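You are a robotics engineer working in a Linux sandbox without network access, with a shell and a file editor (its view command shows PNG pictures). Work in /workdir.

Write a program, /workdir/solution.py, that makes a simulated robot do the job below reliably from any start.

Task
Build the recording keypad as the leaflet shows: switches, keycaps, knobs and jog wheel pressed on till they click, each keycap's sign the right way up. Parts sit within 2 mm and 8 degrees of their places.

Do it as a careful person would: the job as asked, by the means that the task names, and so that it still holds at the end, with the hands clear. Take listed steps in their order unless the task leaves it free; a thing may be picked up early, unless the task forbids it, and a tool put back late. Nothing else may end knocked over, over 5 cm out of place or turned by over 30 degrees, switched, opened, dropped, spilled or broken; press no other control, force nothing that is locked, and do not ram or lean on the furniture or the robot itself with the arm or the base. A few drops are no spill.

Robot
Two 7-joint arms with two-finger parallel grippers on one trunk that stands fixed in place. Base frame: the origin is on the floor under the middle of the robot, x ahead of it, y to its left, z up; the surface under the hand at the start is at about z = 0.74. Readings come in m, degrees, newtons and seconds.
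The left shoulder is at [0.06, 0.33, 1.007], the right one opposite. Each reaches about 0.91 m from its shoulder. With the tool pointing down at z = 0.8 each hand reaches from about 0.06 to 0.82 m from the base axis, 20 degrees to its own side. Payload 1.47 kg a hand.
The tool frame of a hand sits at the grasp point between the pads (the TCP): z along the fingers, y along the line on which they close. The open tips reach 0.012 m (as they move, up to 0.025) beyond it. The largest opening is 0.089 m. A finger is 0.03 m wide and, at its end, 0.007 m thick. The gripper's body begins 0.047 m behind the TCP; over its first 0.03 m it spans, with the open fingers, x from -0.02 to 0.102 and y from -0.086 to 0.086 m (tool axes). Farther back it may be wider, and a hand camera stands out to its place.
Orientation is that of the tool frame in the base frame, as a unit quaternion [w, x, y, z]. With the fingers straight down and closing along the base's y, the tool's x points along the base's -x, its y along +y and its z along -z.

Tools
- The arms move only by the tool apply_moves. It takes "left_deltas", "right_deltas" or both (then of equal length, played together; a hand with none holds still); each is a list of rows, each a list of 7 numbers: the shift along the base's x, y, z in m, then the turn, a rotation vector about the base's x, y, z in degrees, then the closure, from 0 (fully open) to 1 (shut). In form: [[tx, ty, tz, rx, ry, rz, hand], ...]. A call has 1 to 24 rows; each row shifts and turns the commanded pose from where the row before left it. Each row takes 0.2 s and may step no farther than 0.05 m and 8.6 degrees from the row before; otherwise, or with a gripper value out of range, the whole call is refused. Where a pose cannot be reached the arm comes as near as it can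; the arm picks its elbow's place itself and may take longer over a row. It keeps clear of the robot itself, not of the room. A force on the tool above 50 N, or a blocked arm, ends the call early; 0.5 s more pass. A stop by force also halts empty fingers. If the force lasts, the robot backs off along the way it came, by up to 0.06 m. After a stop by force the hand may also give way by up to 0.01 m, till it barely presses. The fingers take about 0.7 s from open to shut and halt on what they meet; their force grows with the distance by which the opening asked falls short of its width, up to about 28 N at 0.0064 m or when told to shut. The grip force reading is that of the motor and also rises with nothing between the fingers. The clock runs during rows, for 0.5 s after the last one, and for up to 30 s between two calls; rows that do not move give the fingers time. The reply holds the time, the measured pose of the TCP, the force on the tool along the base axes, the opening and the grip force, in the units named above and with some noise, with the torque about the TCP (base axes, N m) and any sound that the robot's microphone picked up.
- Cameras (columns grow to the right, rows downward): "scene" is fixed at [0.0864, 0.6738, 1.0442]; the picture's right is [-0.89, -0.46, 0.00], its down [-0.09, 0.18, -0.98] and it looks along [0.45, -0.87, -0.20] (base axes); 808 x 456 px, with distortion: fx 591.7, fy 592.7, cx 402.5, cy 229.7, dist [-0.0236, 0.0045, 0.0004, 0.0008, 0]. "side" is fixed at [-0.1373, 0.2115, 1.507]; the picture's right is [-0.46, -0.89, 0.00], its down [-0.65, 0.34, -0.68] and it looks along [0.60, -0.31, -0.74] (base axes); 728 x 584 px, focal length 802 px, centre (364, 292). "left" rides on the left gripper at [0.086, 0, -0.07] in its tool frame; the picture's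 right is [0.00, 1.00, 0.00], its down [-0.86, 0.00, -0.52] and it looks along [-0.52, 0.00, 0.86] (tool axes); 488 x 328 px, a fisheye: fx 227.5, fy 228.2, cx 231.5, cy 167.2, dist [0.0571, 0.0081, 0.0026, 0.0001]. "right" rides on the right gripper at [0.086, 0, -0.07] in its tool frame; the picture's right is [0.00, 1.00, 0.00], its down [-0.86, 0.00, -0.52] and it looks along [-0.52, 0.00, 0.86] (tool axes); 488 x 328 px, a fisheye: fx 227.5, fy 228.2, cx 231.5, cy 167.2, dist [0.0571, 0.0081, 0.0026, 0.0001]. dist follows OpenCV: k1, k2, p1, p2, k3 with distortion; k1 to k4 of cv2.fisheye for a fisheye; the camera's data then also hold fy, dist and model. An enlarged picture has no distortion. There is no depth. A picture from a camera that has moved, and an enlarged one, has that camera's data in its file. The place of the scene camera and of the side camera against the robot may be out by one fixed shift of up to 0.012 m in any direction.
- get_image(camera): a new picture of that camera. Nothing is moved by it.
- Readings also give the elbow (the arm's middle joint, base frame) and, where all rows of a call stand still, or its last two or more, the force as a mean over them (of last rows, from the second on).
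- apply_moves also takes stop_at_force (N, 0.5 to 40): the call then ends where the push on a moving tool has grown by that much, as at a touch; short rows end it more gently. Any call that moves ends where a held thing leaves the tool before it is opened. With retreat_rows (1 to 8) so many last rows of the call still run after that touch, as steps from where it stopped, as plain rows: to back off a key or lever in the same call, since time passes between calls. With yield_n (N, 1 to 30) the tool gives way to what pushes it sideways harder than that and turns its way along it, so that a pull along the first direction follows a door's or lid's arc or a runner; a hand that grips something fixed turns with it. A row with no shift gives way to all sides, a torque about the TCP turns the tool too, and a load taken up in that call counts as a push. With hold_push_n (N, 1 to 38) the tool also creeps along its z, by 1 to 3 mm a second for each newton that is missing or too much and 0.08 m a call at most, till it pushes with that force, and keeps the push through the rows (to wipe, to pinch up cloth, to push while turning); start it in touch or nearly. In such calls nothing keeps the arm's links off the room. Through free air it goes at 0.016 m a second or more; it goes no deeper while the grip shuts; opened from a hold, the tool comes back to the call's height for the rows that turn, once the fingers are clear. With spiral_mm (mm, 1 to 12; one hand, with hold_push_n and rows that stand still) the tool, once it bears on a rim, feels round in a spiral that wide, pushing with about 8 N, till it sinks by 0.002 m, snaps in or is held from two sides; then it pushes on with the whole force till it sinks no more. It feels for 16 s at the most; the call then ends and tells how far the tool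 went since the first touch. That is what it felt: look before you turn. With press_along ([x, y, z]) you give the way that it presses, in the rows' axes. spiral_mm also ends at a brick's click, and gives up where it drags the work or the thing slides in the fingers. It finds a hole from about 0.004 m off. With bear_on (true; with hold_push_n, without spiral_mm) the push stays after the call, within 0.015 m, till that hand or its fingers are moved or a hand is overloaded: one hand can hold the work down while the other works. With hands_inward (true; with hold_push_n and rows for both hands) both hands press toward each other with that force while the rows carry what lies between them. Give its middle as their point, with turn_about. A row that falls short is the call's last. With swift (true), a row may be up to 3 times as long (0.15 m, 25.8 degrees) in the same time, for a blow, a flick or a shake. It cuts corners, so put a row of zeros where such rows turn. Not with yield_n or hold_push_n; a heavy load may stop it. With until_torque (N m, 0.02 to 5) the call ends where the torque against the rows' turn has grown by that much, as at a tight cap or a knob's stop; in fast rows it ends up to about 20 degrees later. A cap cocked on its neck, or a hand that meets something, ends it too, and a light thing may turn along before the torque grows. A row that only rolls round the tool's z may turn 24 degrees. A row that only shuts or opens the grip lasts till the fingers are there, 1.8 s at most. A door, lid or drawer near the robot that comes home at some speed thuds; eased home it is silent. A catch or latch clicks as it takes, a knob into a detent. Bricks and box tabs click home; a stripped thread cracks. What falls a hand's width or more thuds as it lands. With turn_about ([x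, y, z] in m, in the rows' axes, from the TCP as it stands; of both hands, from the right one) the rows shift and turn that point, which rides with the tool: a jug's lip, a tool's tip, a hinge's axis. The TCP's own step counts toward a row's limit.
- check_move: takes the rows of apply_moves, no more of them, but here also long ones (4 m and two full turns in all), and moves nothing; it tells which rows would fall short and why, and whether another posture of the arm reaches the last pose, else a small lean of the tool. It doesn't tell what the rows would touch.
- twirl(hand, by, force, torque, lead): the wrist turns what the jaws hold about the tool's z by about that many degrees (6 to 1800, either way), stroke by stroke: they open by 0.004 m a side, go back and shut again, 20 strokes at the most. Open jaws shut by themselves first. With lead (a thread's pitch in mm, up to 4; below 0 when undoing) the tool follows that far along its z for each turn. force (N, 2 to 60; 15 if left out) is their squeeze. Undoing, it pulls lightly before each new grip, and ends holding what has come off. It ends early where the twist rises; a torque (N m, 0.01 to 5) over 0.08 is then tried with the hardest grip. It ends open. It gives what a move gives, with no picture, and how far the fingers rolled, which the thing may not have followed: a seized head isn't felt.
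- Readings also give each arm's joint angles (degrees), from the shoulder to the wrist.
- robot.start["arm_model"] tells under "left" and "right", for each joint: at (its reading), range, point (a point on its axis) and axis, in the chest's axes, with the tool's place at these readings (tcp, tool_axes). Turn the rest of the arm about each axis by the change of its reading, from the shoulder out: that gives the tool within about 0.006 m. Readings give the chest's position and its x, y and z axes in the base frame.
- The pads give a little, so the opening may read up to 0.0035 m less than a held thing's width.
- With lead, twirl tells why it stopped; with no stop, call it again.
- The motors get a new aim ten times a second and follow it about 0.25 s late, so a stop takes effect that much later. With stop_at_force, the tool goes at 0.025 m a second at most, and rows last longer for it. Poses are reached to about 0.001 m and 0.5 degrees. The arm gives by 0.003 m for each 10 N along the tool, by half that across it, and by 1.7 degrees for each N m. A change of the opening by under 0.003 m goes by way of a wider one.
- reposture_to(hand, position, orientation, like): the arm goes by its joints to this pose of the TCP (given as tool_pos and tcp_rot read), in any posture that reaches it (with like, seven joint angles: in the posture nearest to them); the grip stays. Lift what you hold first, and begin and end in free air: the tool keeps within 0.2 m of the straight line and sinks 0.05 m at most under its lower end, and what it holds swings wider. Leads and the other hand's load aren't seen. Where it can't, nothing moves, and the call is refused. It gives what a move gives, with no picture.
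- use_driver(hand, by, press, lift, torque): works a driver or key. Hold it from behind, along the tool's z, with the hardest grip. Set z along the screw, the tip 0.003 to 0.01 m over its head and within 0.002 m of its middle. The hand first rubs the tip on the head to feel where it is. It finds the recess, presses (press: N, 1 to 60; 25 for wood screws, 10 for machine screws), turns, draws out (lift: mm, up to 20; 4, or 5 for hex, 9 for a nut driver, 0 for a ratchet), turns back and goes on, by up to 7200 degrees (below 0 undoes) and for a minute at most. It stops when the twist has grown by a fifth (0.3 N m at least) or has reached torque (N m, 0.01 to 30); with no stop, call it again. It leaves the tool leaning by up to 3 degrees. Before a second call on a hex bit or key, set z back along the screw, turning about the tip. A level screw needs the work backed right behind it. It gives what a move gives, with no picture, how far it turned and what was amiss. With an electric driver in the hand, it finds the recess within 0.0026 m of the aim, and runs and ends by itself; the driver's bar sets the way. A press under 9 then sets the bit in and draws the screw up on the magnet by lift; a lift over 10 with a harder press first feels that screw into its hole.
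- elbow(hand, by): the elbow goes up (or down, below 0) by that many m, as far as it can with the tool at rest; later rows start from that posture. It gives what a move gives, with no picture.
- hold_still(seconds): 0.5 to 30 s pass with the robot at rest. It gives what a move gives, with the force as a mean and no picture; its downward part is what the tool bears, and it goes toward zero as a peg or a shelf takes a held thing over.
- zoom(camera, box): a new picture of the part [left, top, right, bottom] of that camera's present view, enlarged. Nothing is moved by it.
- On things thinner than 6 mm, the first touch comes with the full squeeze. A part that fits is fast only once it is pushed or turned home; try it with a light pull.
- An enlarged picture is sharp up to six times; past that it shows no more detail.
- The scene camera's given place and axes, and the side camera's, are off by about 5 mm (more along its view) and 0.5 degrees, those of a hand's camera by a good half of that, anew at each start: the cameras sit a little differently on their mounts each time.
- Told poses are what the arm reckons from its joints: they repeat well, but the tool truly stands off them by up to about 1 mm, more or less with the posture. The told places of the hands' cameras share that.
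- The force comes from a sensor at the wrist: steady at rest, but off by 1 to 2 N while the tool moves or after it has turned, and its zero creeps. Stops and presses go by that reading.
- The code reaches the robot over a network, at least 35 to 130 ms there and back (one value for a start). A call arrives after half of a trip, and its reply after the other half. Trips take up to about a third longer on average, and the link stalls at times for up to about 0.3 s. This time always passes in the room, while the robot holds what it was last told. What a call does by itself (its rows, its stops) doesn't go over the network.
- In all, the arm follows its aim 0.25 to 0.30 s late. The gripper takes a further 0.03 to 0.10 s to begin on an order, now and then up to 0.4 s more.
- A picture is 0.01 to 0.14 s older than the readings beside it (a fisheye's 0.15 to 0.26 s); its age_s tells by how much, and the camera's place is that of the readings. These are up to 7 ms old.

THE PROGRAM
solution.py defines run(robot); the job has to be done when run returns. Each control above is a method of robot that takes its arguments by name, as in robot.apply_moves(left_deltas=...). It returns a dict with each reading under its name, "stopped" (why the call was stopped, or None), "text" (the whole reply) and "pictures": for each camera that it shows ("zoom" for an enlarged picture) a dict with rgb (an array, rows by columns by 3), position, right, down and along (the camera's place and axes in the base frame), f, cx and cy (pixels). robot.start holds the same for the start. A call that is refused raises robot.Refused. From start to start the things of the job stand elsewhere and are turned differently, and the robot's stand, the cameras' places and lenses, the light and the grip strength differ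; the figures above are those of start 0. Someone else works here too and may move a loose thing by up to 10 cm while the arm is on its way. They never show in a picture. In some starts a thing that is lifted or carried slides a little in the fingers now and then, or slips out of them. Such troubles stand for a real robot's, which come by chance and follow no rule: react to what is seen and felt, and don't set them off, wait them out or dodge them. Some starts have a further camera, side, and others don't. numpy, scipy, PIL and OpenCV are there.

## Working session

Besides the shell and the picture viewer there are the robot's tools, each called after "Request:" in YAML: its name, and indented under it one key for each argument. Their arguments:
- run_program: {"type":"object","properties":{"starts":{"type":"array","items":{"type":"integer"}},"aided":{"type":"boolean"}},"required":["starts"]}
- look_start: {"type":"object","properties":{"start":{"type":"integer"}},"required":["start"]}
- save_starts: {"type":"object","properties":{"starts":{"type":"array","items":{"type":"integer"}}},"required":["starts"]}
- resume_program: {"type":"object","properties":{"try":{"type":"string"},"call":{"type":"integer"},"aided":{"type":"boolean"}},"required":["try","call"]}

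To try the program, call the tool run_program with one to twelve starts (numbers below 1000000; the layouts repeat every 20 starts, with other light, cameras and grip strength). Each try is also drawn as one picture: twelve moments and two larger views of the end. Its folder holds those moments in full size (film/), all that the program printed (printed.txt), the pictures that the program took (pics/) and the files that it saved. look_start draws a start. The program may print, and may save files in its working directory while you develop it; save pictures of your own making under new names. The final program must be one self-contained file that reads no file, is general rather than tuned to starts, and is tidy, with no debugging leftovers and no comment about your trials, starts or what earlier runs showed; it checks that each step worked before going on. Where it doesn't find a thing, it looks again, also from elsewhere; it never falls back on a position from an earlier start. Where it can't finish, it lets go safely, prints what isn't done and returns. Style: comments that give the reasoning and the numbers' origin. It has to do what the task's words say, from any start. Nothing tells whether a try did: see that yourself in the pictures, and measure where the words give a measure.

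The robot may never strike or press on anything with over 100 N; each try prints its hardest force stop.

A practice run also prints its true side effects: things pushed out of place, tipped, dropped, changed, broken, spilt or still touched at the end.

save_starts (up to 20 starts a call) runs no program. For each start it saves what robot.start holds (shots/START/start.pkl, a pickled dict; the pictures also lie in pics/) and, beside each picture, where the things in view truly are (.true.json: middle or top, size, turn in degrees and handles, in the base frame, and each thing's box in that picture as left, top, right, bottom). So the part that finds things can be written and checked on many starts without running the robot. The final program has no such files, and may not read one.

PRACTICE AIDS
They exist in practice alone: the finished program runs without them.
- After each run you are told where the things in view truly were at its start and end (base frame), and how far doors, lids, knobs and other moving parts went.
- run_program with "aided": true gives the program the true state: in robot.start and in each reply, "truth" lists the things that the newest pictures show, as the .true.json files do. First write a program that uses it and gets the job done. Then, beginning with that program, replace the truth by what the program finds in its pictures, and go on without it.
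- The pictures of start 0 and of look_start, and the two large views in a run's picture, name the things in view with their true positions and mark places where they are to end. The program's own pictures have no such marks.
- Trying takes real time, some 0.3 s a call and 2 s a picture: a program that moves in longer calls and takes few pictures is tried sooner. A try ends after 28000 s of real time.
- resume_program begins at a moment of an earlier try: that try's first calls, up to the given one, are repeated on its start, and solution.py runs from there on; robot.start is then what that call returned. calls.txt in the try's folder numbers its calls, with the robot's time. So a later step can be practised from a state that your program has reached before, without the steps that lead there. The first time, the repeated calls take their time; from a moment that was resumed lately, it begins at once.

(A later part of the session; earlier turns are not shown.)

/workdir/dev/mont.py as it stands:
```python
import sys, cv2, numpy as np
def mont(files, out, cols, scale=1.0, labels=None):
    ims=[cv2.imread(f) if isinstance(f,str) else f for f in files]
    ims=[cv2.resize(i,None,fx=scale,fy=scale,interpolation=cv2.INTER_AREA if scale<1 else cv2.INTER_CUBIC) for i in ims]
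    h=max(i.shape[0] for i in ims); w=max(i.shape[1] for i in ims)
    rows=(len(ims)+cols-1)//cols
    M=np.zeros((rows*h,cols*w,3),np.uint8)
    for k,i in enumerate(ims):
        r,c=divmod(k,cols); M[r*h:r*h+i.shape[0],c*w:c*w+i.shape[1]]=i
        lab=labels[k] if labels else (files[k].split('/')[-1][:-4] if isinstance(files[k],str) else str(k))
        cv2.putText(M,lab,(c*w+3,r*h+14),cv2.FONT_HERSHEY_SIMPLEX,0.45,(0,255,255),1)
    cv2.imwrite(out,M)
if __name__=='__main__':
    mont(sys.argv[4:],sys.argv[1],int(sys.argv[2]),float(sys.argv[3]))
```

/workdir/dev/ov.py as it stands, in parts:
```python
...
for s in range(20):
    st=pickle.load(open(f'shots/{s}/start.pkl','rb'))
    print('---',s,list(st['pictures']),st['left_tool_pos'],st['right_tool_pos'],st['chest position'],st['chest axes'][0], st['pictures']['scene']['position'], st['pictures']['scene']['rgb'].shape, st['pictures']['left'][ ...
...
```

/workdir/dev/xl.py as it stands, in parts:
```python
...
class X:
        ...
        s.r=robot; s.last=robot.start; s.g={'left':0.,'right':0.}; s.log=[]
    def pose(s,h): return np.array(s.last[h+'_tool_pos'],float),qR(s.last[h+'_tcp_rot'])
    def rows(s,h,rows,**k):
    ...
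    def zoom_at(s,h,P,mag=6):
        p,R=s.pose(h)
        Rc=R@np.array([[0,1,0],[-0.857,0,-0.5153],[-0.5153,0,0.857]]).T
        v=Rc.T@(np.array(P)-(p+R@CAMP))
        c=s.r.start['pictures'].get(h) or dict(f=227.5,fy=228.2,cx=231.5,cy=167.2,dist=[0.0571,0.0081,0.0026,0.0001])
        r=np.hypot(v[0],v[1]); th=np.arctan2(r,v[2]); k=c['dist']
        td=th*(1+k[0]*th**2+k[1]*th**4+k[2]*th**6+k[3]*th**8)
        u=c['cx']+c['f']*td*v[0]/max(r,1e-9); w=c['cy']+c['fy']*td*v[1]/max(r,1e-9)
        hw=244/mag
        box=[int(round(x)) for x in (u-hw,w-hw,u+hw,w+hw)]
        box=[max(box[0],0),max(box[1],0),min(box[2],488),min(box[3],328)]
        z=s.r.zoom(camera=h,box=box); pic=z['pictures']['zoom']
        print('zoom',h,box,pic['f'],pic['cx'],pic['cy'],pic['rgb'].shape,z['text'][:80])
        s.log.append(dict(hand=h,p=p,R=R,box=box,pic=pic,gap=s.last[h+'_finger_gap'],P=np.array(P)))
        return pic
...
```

View /workdir/view/a.png

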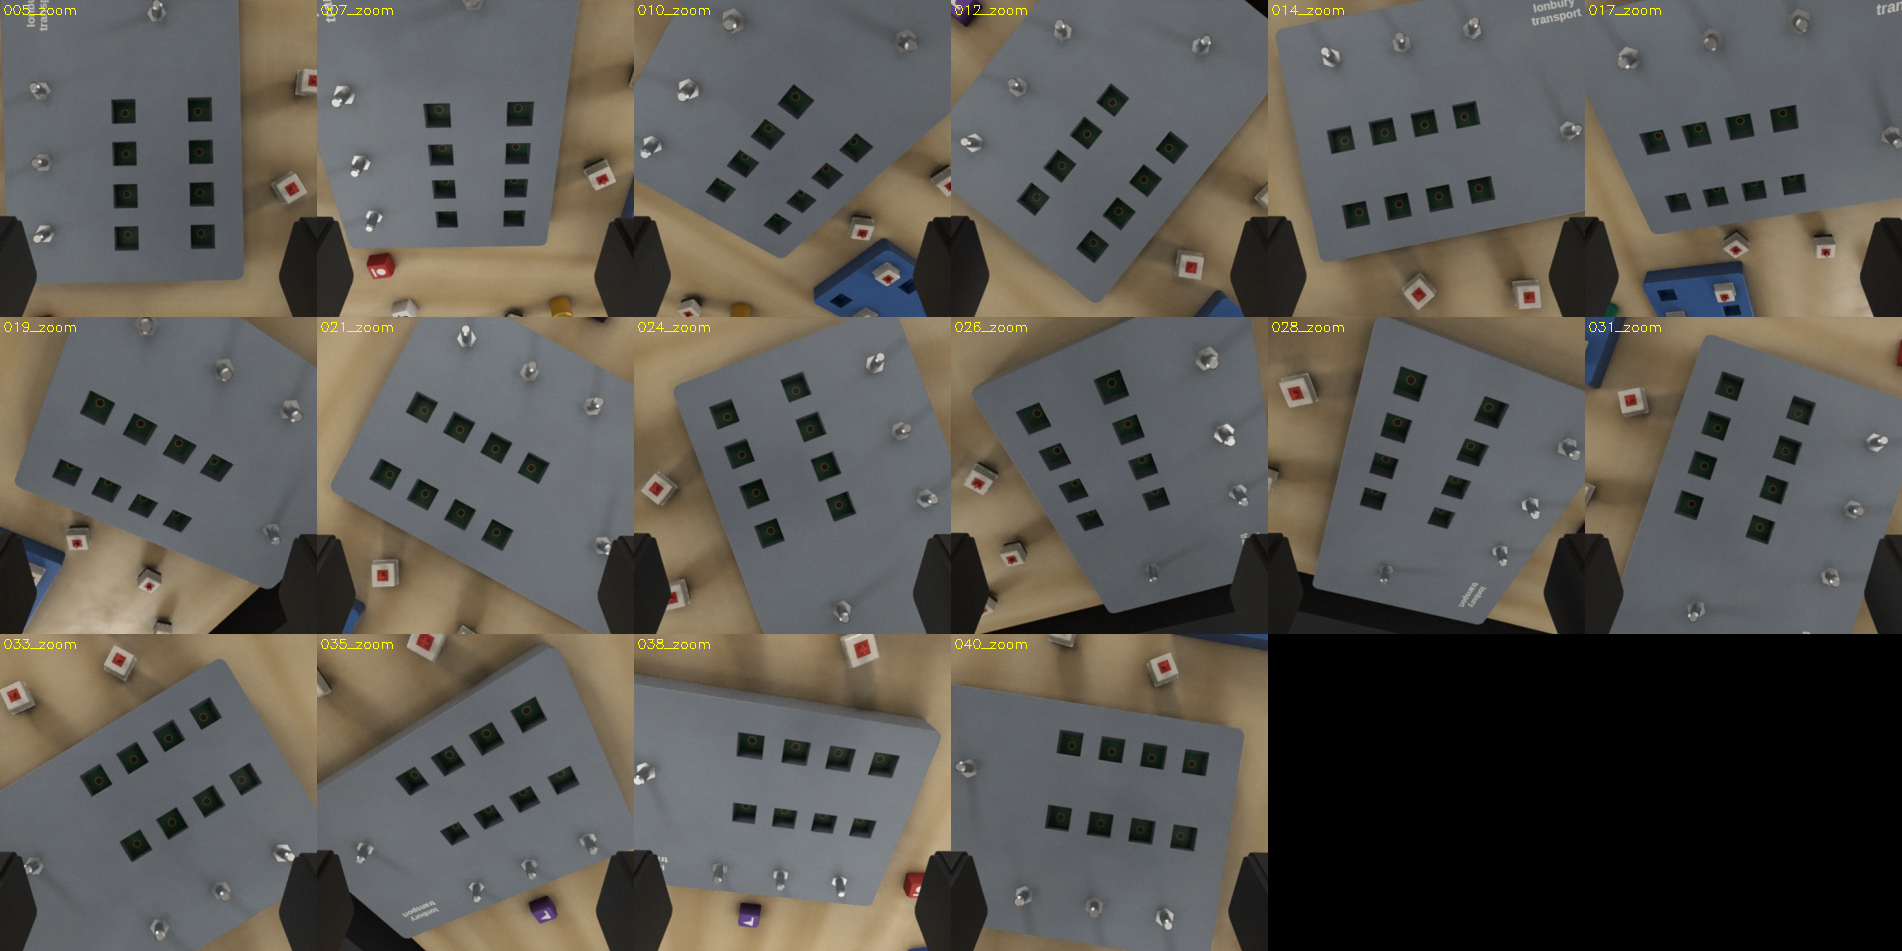

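View /workdir/view/b.png

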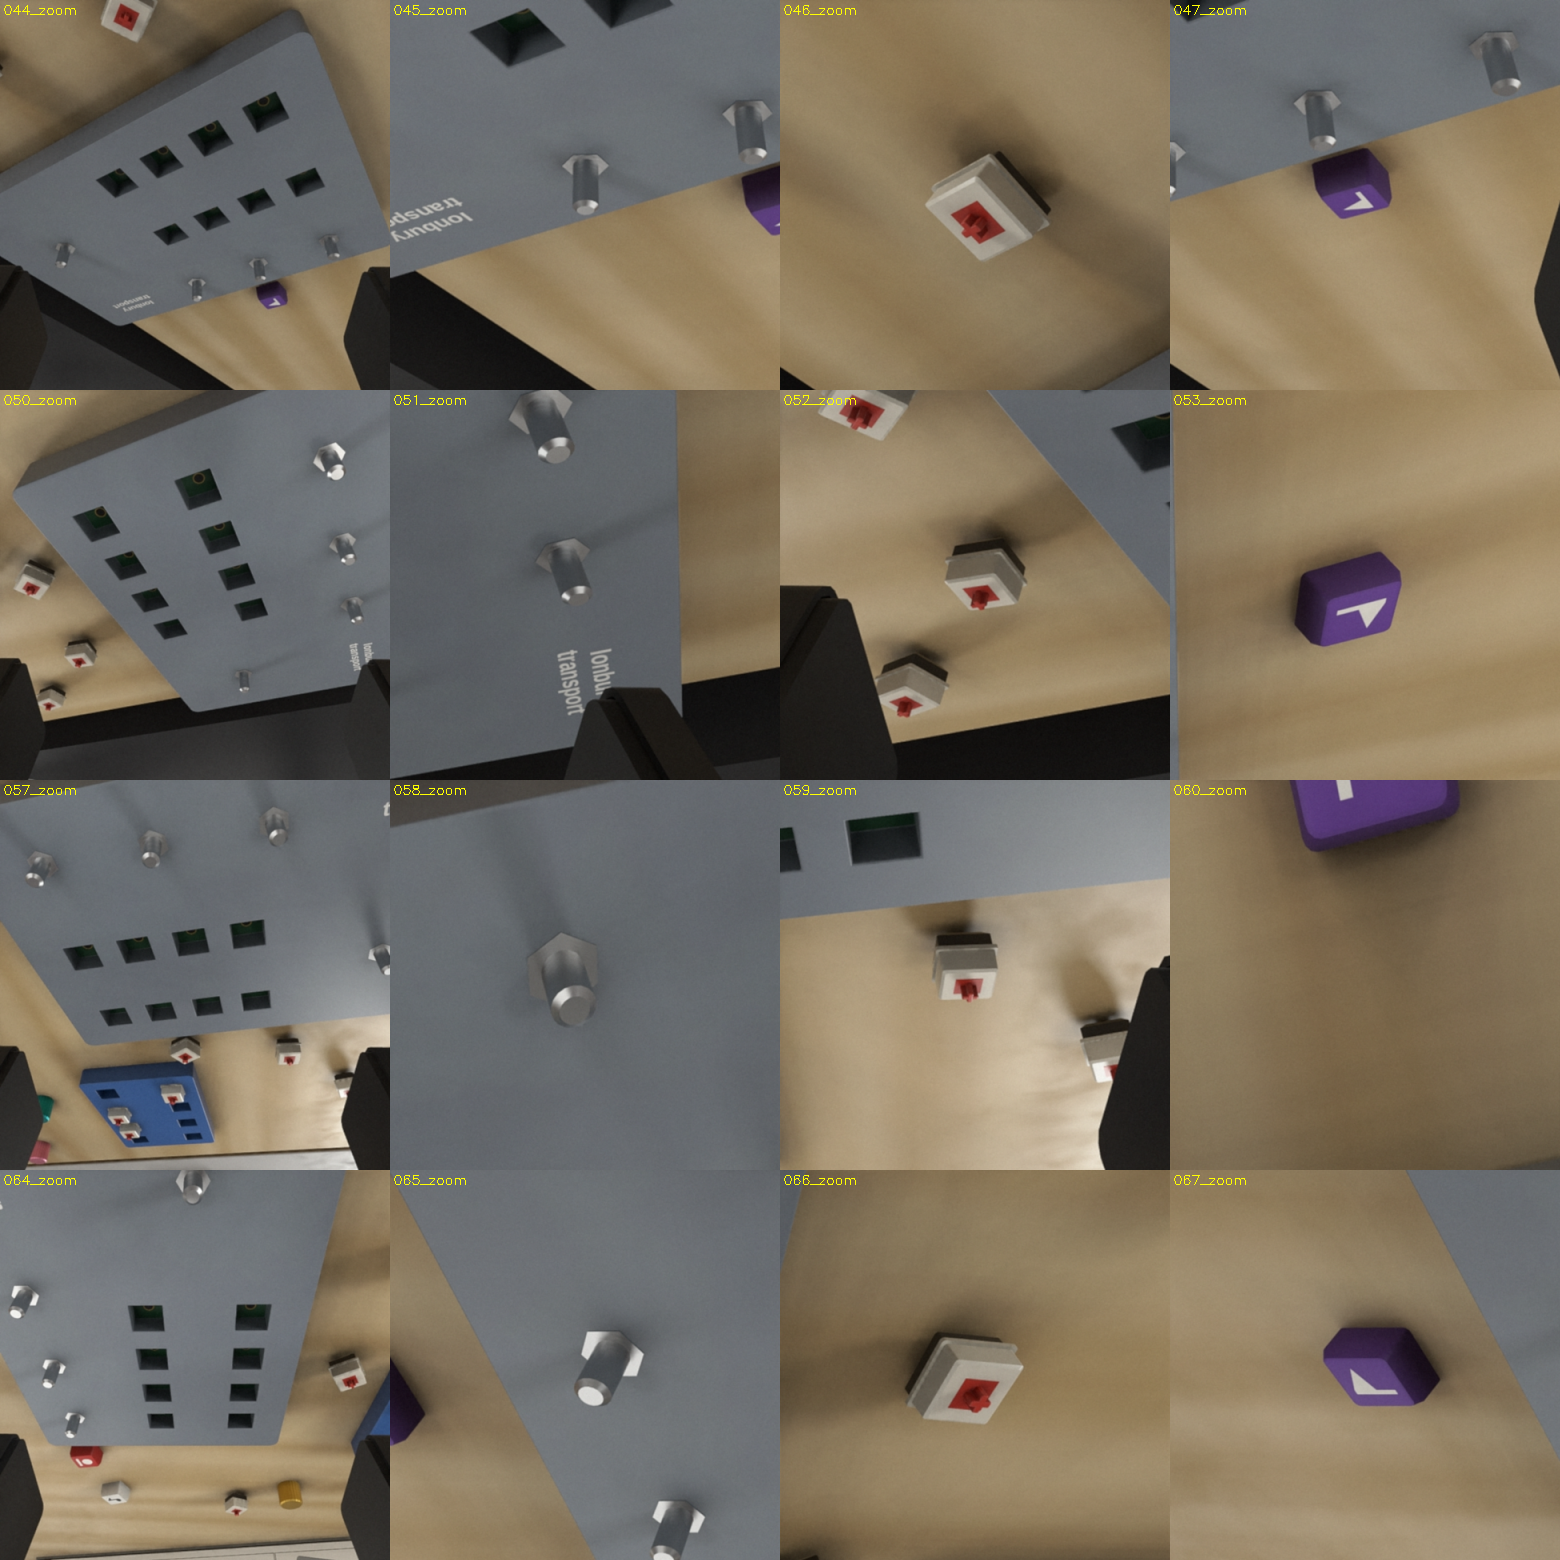

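View /workdir/view/c.png

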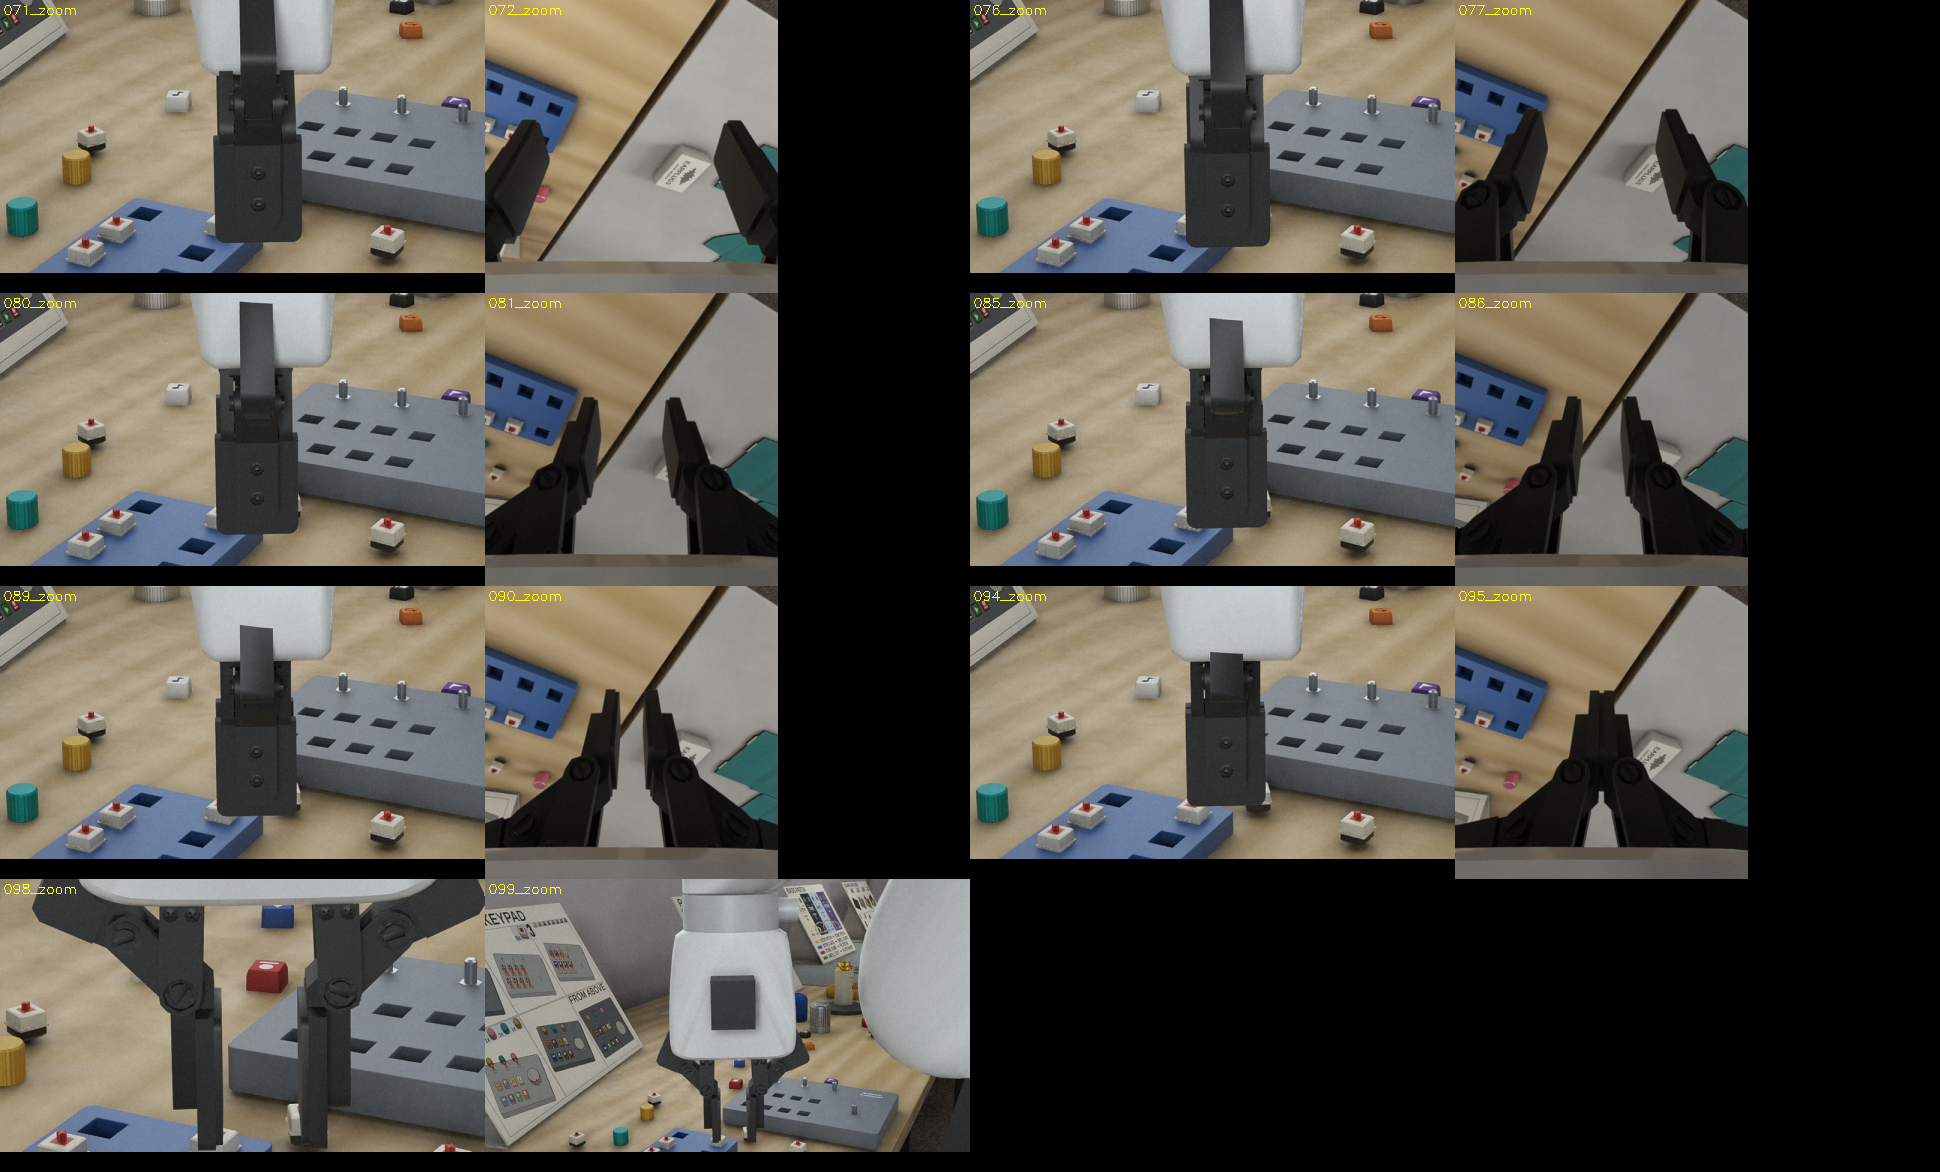

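```bash
cd /workdir
cat > dev/ba.py <<'E'
import pickle,sys,numpy as np,cv2
sys.path.insert(0,'dev')
from scipy.optimize import least_squares
from scipy.spatial.transform import Rotation as Rot
from scipy.ndimage import map_coordinates
L=pickle.load(open('runs/004_start0/log.pkl','rb'))
V=[l for l in L if l['hand']=='left' and abs(l['P'][0]-0.35)<1e-6]
def campose(l,he):
    c=l['pic']; R=np.array([c['right'],c['down'],c['along']]).T
    U,_,Vt=np.linalg.svd(R); R=U@Vt
    return c['position']+R@he[:3]*1e-3, R@Rot.from_rotvec(np.radians(he[3:6])).as_matrix()
def proj(l,he,P,off=None):
    p,R=campose(l,he); c=l['pic']
    if off is not None: p=p+off
    v=(P-p)@R
    return np.c_[c['cx']+c['f']*v[:,0]/v[:,2],c['cy']+c['f']*v[:,1]/v[:,2]]
def holes(g):
    return np.array([[g[0]+i*g[2],g[1]+j*g[3]] for j in range(2) for i in range(4)])
def world(cp,P):
    a=np.radians(cp[3]); R=np.array([[np.cos(a),-np.sin(a),0],[np.sin(a),np.cos(a),0],[0,0,1]])
    return (P@R.T+cp[:3])*1e-3
# blob detection + subpixel edges
obs=[]
cp0=np.array([326,-34,762,-179.]); g0=np.array([-72,-47,25,45,14.])
for l in V:
    im=l['pic']['rgb'].astype(np.float32); gr=im.mean(2)
    m=((gr<55)).astype(np.uint8); m=cv2.morphologyEx(m,cv2.MORPH_CLOSE,np.ones((5,5)))
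    cs,_=cv2.findContours(m,cv2.RETR_EXTERNAL,cv2.CHAIN_APPROX_NONE)
    cen=[c.reshape(-1,2).mean(0) for c in cs if 300<cv2.contourArea(c)<4000]
    H=holes(g0); uv=proj(l,np.zeros(6),world(cp0,np.c_[H,np.zeros(8)]))
    cen=np.array(cen); d=np.linalg.norm(uv[:,None]-cen[None],axis=2)
    obs.append(cen[d.argmin(1)]); 
def res(x):
    return np.concatenate([(proj(l,x[:6],world(x[6:10],np.c_[holes(g0),np.zeros(8)]))-o).ravel() for l,o in zip(V,obs)])
s=least_squares(res,np.r_[np.zeros(6),cp0],loss='soft_l1'); print(s.x.round(2),np.median(abs(s.fun)))
x=np.r_[s.x,g0[2:],np.zeros(3*len(V))]
def edgepts(g):
    P=[];N=[]
    for c in holes(g):
        for n in ([1,0],[0,1],[-1,0],[0,-1]):
            n=np.array(n); t=np.array([-n[1],n[0]])
            for a in np.linspace(-5,5,5): P.append([*(c+n*g[4]/2+t*a),0]); N.append([*t,0])
    return np.array(P),np.array(N)
for it in range(3):
    g=np.r_[g0[:2],x[10:13]]; P,T=edgepts(g); M=[]
    for k,l in enumerate(V):
        off=x[13+3*k:16+3*k]*1e-3
        uv=proj(l,x[:6],world(x[6:10],P),off); t=proj(l,x[:6],world(x[6:10],P+T*.1),off)-uv; t/=np.linalg.norm(t,axis=1)[:,None]
        n=np.c_[-t[:,1],t[:,0]]; ss=np.arange(-6,6.01,.25)
        gr=cv2.GaussianBlur(l['pic']['rgb'].astype(np.float32).mean(2),(0,0),0.8)
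        pts=uv[:,None]+ss[None,:,None]*n[:,None]
        pr=sum(map_coordinates(gr,[pts[...,1]+a*t[:,None,1],pts[...,0]+a*t[:,None,0]],order=3) for a in(-2,0,2))
        d=abs(np.gradient(pr,axis=1)); j=d.argmax(1)
        w=np.clip(d-0.6*d.max(1)[:,None],0,None)*(abs(np.arange(len(ss))[None]-j[:,None])<8)
        e=(w*ss).sum(1)/w.sum(1)
        M.append((uv+e[:,None]*n,n))
    def res(x):
        g=np.r_[g0[:2],x[10:13]]; P,_=edgepts(g); W=world(x[6:10],P)
        r=[((proj(l,x[:6],W,x[13+3*k:16+3*k]*1e-3)-q)*n).sum(1) for k,(l,(q,n)) in enumerate(zip(V,M))]
        return np.concatenate(r+[x[13:]*1.0])
    s=least_squares(res,x,loss='soft_l1',f_scale=0.5); x=s.x
    print(x[:13].round(3),np.median(abs(s.fun)))
print(x[13:].reshape(-1,3).round(2))
print([round(np.median(abs(r)),2) for r in s.fun[:len(V)*160].reshape(len(V),-1)])
pickle.dump(x,open('dev/ba0.pkl','wb'))
for l in V[:3]:
    c=l['pic']; print(l['R'].T@(c['position']-l['p']), l['R'].T@c['along'], l['R'].T@c['right'])
E
time python3 dev/ba.py
```

```text
[ 2.6000e-01  9.2000e-01  3.8900e+00  1.6000e-01 -3.0000e-02 -3.5000e-01
  3.2534e+02 -3.4490e+01  7.6191e+02 -1.7846e+02] 0.26323262631586886
[ 6.34000e-01  4.77000e-01  1.80800e+01  4.80000e-02 -1.55000e-01
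 -1.48000e-01  3.21655e+02 -3.63910e+01  7.62325e+02 -1.78662e+02
  2.30710e+01  4.15390e+01  1.30490e+01] 0.07912683473127062
[ 6.37000e-01  4.79000e-01  1.67570e+01  4.70000e-02 -1.55000e-01
 -1.53000e-01  3.21991e+02 -3.62080e+01  7.62326e+02 -1.78657e+02
  2.32480e+01  4.18580e+01  1.31500e+01] 0.0823514690997677
[ 6.38000e-01  4.79000e-01  1.67550e+01  4.70000e-02 -1.55000e-01
 -1.52000e-01  3.21991e+02 -3.62070e+01  7.62326e+02 -1.78657e+02
  2.32480e+01  4.18580e+01  1.31500e+01] 0.08246801954780472
[[-0.05  0.12 -0.18]
 [-0.14  0.05 -0.17]
 [ 0.05 -0.06  0.26]
 [-0.01  0.03 -0.13]
 [-0.12  0.17 -0.19]
 [ 0.17  0.11  0.12]
 [ 0.01 -0.16  0.2 ]
 [-0.05  0.02  0.13]
 [-0.1   0.03 -0.29]
 [ 0.11 -0.04  0.18]
 [ 0.39 -0.01 -0.38]
 [-0.09  0.13 -0.02]
 [ 0.07  0.15  0.18]
 [ 0.11 -0.01  0.27]
 [-0.24 -0.25 -0.06]
 [ 0.27  0.22 -0.01]
 [-0.57 -0.37 -0.63]
 [ 0.19  0.    0.17]
 [-0.1  -0.05  0.22]
 [-0.01 -0.15  0.06]]
[np.float64(0.09), np.float64(0.09), np.float64(0.08), np.float64(0.08), np.float64(0.07), np.float64(0.06), np.float64(0.1), np.float64(0.07), np.float64(0.08), np.float64(0.07), np.float64(0.11), np.float64(0.07), np.float64(0.09), np.float64(0.09), np.float64(0.1), np.float64(0.08), np.float64(0.09), np.float64(0.08), np.float64(0.08), np.float64(0.08)]
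[ 0.08698615  0.00018864 -0.0697645 ] [-5.17460323e-01 -3.25848404e-05  8.55727891e-01] [-9.68412706e-04  1.00000564e+00 -5.31746286e-04]
[ 0.08679957  0.0002334  -0.07010043] [-5.16798479e-01 -4.21196958e-04  8.56201521e-01] [-1.1000014e-03  1.0000014e+00 -2.0000140e-04]
[ 0.0864363   0.00057917 -0.0699    ] [-5.17016163e-01  2.17523717e-04  8.56000000e-01] [ 4.33915272e-06  9.99998600e-01 -1.00000000e-04]
real	0m4.860s
user	0m5.894s
sys	0m0.257s
```

```bash
cd /workdir; sed -i 's/return np.concatenate(r+\[x\[13:\]\*1.0\])/return np.concatenate(r+[x[13:]*1.0,[(x[10]-25)*1e4]])/' dev/ba.py; cat >> dev/ba.py <<'E'
def rect(k,z,x0=-110,x1=110,y0=-80,y1=80,s=8):
    l=V[k]; gx,gy=np.meshgrid(np.arange(x0,x1,1/s),np.arange(y1,y0,-1/s))
    uv=proj(l,x[:6],world(x[6:10],np.c_[gx.ravel(),gy.ravel(),np.full(gx.size,z)]),x[13+3*k:16+3*k]*1e-3).astype(np.float32)
    im=cv2.remap(l['pic']['rgb'],uv[:,0].reshape(gx.shape),uv[:,1].reshape(gx.shape),cv2.INTER_CUBIC)
    return im
ims=np.array([rect(k,0) for k in range(len(V))]).astype(np.float32); ims[ims.sum(3)==0]=np.nan
med=np.nan_to_num(np.nanmedian(ims,0)); pickle.dump(med,open('dev/med.pkl','wb'))
im=np.clip(med*1.3,0,255).astype(np.uint8)[...,::-1].copy()
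for a in range(-100,110,10):
    cv2.line(im,((a+110)*8,0),((a+110)*8,15),(0,255,255),1); cv2.putText(im,str(a),((a+110)*8-10,28),0,0.4,(0,255,255))
for b in range(-70,80,10):
    cv2.line(im,(0,(80-b)*8),(15,(80-b)*8),(0,255,255),1); cv2.putText(im,str(b),(18,(80-b)*8+4),0,0.4,(0,255,255))
cv2.imwrite('view/a.png',im)
c=med[...,0]-med[...,2]
def cross(p,co):
    d=abs(np.gradient(cv2.GaussianBlur(p[None],(0,0),2)[0])); j=d.argmax(); return co[j]
gx=np.arange(-110,110,1/8); gy=np.arange(80,-80,-1/8)
print('xl',cross(c[400:900,:300].mean(0),gx[:300]),'xr',cross(c[600:900,-300:].mean(0),gx[-300:]),'yt',cross(c[:200,300:1000].mean(1),gy[:200]),'yb',cross(c[-160:,300:1000].mean(1),gy[-160:]))
for s in range(0,20,3):
    st=pickle.load(open(f'shots/{s}/start.pkl','rb'))
    for h in ('left','right'):
        q=st[h+'_tcp_rot']; R=Rot.from_quat([*q[1:],q[0]]).as_matrix(); c=st['pictures'][h]
        print(s,h,(R.T@(c['position']-st[h+'_tool_pos'])).round(4),(R.T@c['along']).round(4),c['f'],c['cx'],c['cy'],c['dist'])
E
python3 dev/ba.py 2>&1 | grep -v '^ \[' | tail -26
```

```text
[ 6.79000e-01  5.34000e-01  3.69800e+00  4.80000e-02 -1.56000e-01
 -1.49000e-01  3.25272e+02 -3.43730e+01  7.62345e+02 -1.78660e+02
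  2.50000e+01  4.50130e+01  1.41400e+01] 0.08289259680369428
[ 6.79000e-01  5.35000e-01  3.69800e+00  4.80000e-02 -1.56000e-01
 -1.49000e-01  3.25272e+02 -3.43730e+01  7.62345e+02 -1.78660e+02
  2.50000e+01  4.50130e+01  1.41400e+01] 0.08296799733451325
[[-0.05  0.13 -0.16]
[np.float64(0.09), np.float64(0.08), np.float64(0.08), np.float64(0.08), np.float64(0.07), np.float64(0.06), np.float64(0.1), np.float64(0.07), np.float64(0.08), np.float64(0.08), np.float64(0.11), np.float64(0.07), np.float64(0.09), np.float64(0.09), np.float64(0.1), np.float64(0.08), np.float64(0.09), np.float64(0.08), np.float64(0.08), np.float64(0.08)]
[ 0.08698615  0.00018864 -0.0697645 ] [-5.17460323e-01 -3.25848404e-05  8.55727891e-01] [-9.68412706e-04  1.00000564e+00 -5.31746286e-04]
[ 0.08679957  0.0002334  -0.07010043] [-5.16798479e-01 -4.21196958e-04  8.56201521e-01] [-1.1000014e-03  1.0000014e+00 -2.0000140e-04]
[ 0.0864363   0.00057917 -0.0699    ] [-5.17016163e-01  2.17523717e-04  8.56000000e-01] [ 4.33915272e-06  9.99998600e-01 -1.00000000e-04]
xl -97.875 xr 98.625 yt 68.875 yb -70.875
0 left [ 0.087   0.0007 -0.0702] [-0.5168 -0.0012  0.8561] 227.5 231.5 167.2 [0.0571 0.0081 0.0026 0.0001]
0 right [ 0.087  -0.0009 -0.0694] [-0.5173 -0.0011  0.8558] 227.5 231.5 167.2 [0.0571 0.0081 0.0026 0.0001]
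3 left [ 0.0853  0.0001 -0.0702] [-0.5183 -0.0011  0.8551] 227.5 231.5 167.2 [0.0571 0.0081 0.0026 0.0001]
3 right [ 0.0854  0.0015 -0.0695] [-0.5185  0.0009  0.8551] 227.5 231.5 167.2 [0.0571 0.0081 0.0026 0.0001]
6 left [ 0.086   0.0009 -0.0704] [-5.189e-01 -3.000e-04  8.549e-01] 227.5 231.5 167.2 [0.0571 0.0081 0.0026 0.0001]
6 right [ 0.0874  0.0007 -0.0694] [-0.5191 -0.0011  0.8547] 227.5 231.5 167.2 [0.0571 0.0081 0.0026 0.0001]
9 left [ 0.0866 -0.0004 -0.0704] [-0.517   0.0013  0.856 ] 227.5 231.5 167.2 [0.0571 0.0081 0.0026 0.0001]
9 right [ 0.0855 -0.0007 -0.0699] [-0.5176  0.0009  0.8556] 227.5 231.5 167.2 [0.0571 0.0081 0.0026 0.0001]
12 left [ 0.087   0.0003 -0.0702] [-0.5163  0.0012  0.8565] 227.5 231.5 167.2 [0.0571 0.0081 0.0026 0.0001]
12 right [ 0.0871 -0.0009 -0.0697] [-5.155e-01 -7.000e-04  8.568e-01] 227.5 231.5 167.2 [0.0571 0.0081 0.0026 0.0001]
15 left [ 0.0857 -0.0001 -0.0702] [-5.163e-01 -7.000e-04  8.564e-01] 227.5 231.5 167.2 [0.0571 0.0081 0.0026 0.0001]
15 right [ 0.0862  0.0013 -0.0695] [-0.5174  0.      0.8558] 227.5 231.5 167.2 [0.0571 0.0081 0.0026 0.0001]
18 left [ 0.0868 -0.0001 -0.0702] [-0.5171 -0.      0.8559] 227.5 231.5 167.2 [0.0571 0.0081 0.0026 0.0001]
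18 right [ 0.0859 -0.0015 -0.0696] [-5.182e-01  8.000e-04  8.553e-01] 227.5 231.5 167.2 [0.0571 0.0081 0.0026 0.0001]
```

View /workdir/view/a.png

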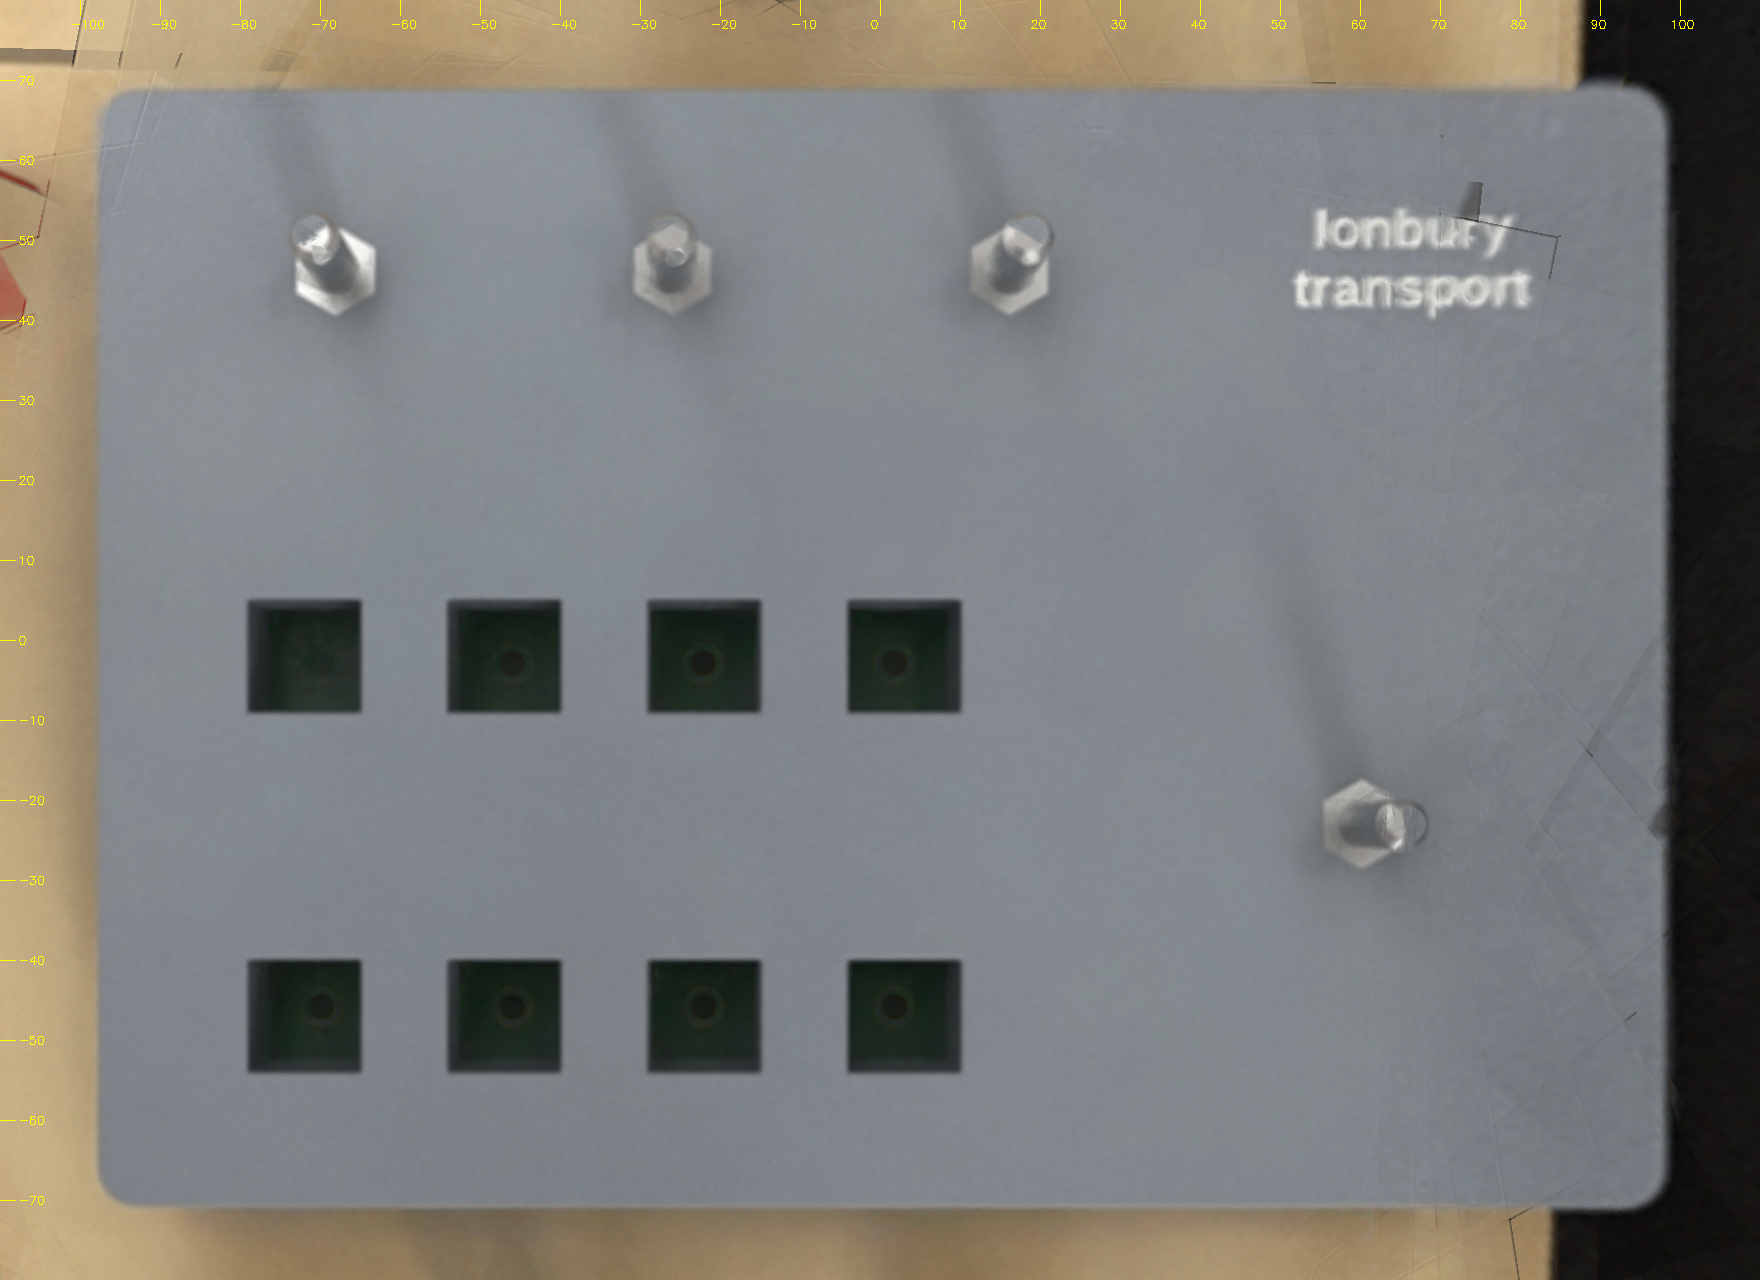

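```bash
cd /workdir
python3 - <<'E'
import pickle,numpy as np
np.set_printoptions(suppress=True,linewidth=200)
L=pickle.load(open('runs/004_start0/log.pkl','rb'))
x=pickle.load(open('dev/ba0.pkl','rb'))
V=[l for l in L if l['hand']=='left' and abs(l['P'][0]-0.35)<1e-6]
for k,l in enumerate(V):
    c=l['pic']; d=c['position']-l['p']-l['R']@[0.086,0,-0.07]
    print((d*1e3).round(2),(l['R'].T@d*1e3).round(2),x[13+3*k:16+3*k].round(2),(l['R'].T@c['along']).round(4),(l['R'].T@c['right']).round(4))
E
```

```text
[-0.97  0.19  0.3 ] [0.99 0.19 0.24] [-0.05  0.13 -0.16] [-0.5175 -0.      0.8557] [-0.001   1.     -0.0005]
[-0.8   0.23  0.1 ] [ 0.8   0.23 -0.1 ] [-0.12  0.04 -0.2 ] [-0.5168 -0.0004  0.8562] [-0.0011  1.     -0.0002]
[-0.71  0.16 -0.1 ] [0.44 0.58 0.1 ] [ 0.05 -0.05  0.27] [-0.517   0.0002  0.856 ] [ 0.      1.     -0.0001]
[-1.07  0.05  0.1 ] [0.72 0.73 0.33] [-0.04  0.04 -0.14] [-0.5174 -0.0017  0.8557] [-0.      1.      0.0019]
[-0.57 -0.05  0.32] [ 0.29  0.55 -0.19] [-0.18  0.18 -0.21] [-0.5162  0.0001  0.8565] [-0.001   1.0001 -0.0008]
[-1.09 -0.07  0.27] [ 0.26  1.06 -0.27] [0.26 0.1  0.14] [-0.5162 -0.0005  0.8565] [-0.0013  1.0001 -0.0001]
[-0.65  0.27  0.15] [-0.56  0.42 -0.15] [ 0.01 -0.18  0.22] [-0.5159 -0.0012  0.8566] [-0.0009  1.      0.0009]
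[-0.23  0.16  0.31] [-0.06  0.12 -0.4 ] [-0.09  0.02  0.15] [-0.516   0.0011  0.8566] [ 0.0003  1.     -0.0012]
[-0.29  0.41  0.44] [-0.13 -0.29 -0.59] [-0.09  0.03 -0.29] [-0.5176  0.0013  0.8557] [-0.0006  1.     -0.0019]
[-0.52  0.31  0.01] [-0.6  -0.11 -0.01] [ 0.13 -0.07  0.23] [-0.5181 -0.0002  0.8554] [-0.0004  0.9999 -0.0001]
[-0.69  0.32  0.48] [-0.54 -0.54 -0.48] [ 0.36  0.07 -0.41] [-0.517   0.0003  0.856 ] [ 0.0002  1.     -0.0002]
[-0.31  0.05  0.28] [-0.09 -0.15 -0.38] [-0.09  0.09  0.06] [-0.5168 -0.0006  0.8561] [-0.0011  0.9999  0.0002]
[-0.61  0.35  0.08] [ 0.04 -0.7  -0.07] [0.07 0.12 0.12] [-0.5178  0.0011  0.8555] [-0.0005  1.     -0.0016]
[-0.8   0.54  0.  ] [ 0.06 -0.96 -0.  ] [0.14 0.02 0.29] [-0.5169  0.0015  0.856 ] [ 0.0012  1.     -0.001 ]
[-0.48  0.88  0.  ] [ 0.95 -0.32 -0.  ] [-0.21 -0.2  -0.03] [-0.5185 -0.0014  0.8551] [-0.0003  1.      0.0015]
[-1.07  0.76  0.22] [ 0.91 -0.92  0.3 ] [ 0.25  0.18 -0.02] [-0.5183 -0.0005  0.8552] [-0.0005  1.      0.0003]
[-0.65  0.28  0.01] [-0.07 -0.7   0.01] [-0.57 -0.39 -0.65] [-0.5169  0.0003  0.8559] [-0.0011  1.     -0.0011]
[-0.44  0.39  0.33] [-0.61 -0.22 -0.18] [0.13 0.02 0.18] [-0.5165  0.001   0.8564] [-0.0003  1.0001 -0.0013]
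[-0.65  0.29  0.07] [-0.19  0.69 -0.02] [-0.07 -0.03  0.17] [-0.5163  0.0005  0.8564] [ 0.0003  1.     -0.0005]
[-0.87  0.31 -0.05] [ 0.85  0.32 -0.18] [ 0.01 -0.2  -0.01] [-0.5183 -0.0002  0.8552] [0.0004 1.     0.0004]
```

```bash
cd /workdir; sed -e "s/    return c\['position'\]+R@he\[:3\]\*1e-3,/    return l['p']+R@np.array([0,-0.086*0.856+0.07*0.517,-0.086*0.517-0.07*0.856])+R@he[:3]*1e-3,/" -e '/^def rect/,$d' -e 's/ba0.pkl/ba1.pkl/' dev/ba.py > dev/ba_t.py; python3 dev/ba_t.py | sed -n '8,32p' | cut -c1-100; python3 -c "
import pickle,numpy as np
for f in ('ba0','ba1'):
    x=pickle.load(open('dev/%s.pkl'%f,'rb')); print(x[13:].reshape(-1,3).std(0))"
```

```text
  2.50000e+01  4.50130e+01  1.41400e+01] 0.08217083234727018
[ 6.26000e-01  2.33000e-01  3.85100e+00  4.90000e-02 -1.56000e-01
 -1.48000e-01  3.25955e+02 -3.46260e+01  7.61932e+02 -1.78661e+02
  2.50000e+01  4.50130e+01  1.41400e+01] 0.08222402862484127
[[ 0.03  0.07 -0.1 ]
 [-0.08 -0.01 -0.24]
 [ 0.12  0.03  0.06]
 [-0.1   0.01 -0.28]
 [-0.05  0.08 -0.19]
 [-0.07 -0.11  0.19]
 [ 0.07 -0.04  0.14]
 [ 0.13 -0.    0.16]
 [-0.09  0.18 -0.09]
 [ 0.04  0.07  0.23]
 [ 0.21 -0.02 -0.07]
 [ 0.   -0.16  0.07]
 [ 0.05 -0.18 -0.01]
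 [ 0.13  0.04  0.16]
 [-0.04  0.1  -0.02]
 [-0.06  0.23 -0.  ]
 [-0.55 -0.46 -0.73]
 [ 0.26  0.07  0.36]
 [-0.14  0.08  0.08]
 [-0.   -0.08  0.01]]
[np.float64(0.09), np.float64(0.08), np.float64(0.08), np.float64(0.08), np.float64(0.07), np.float6
[0.19637677 0.14105238 0.24366213]
[0.1635755  0.14398333 0.22643293]
```

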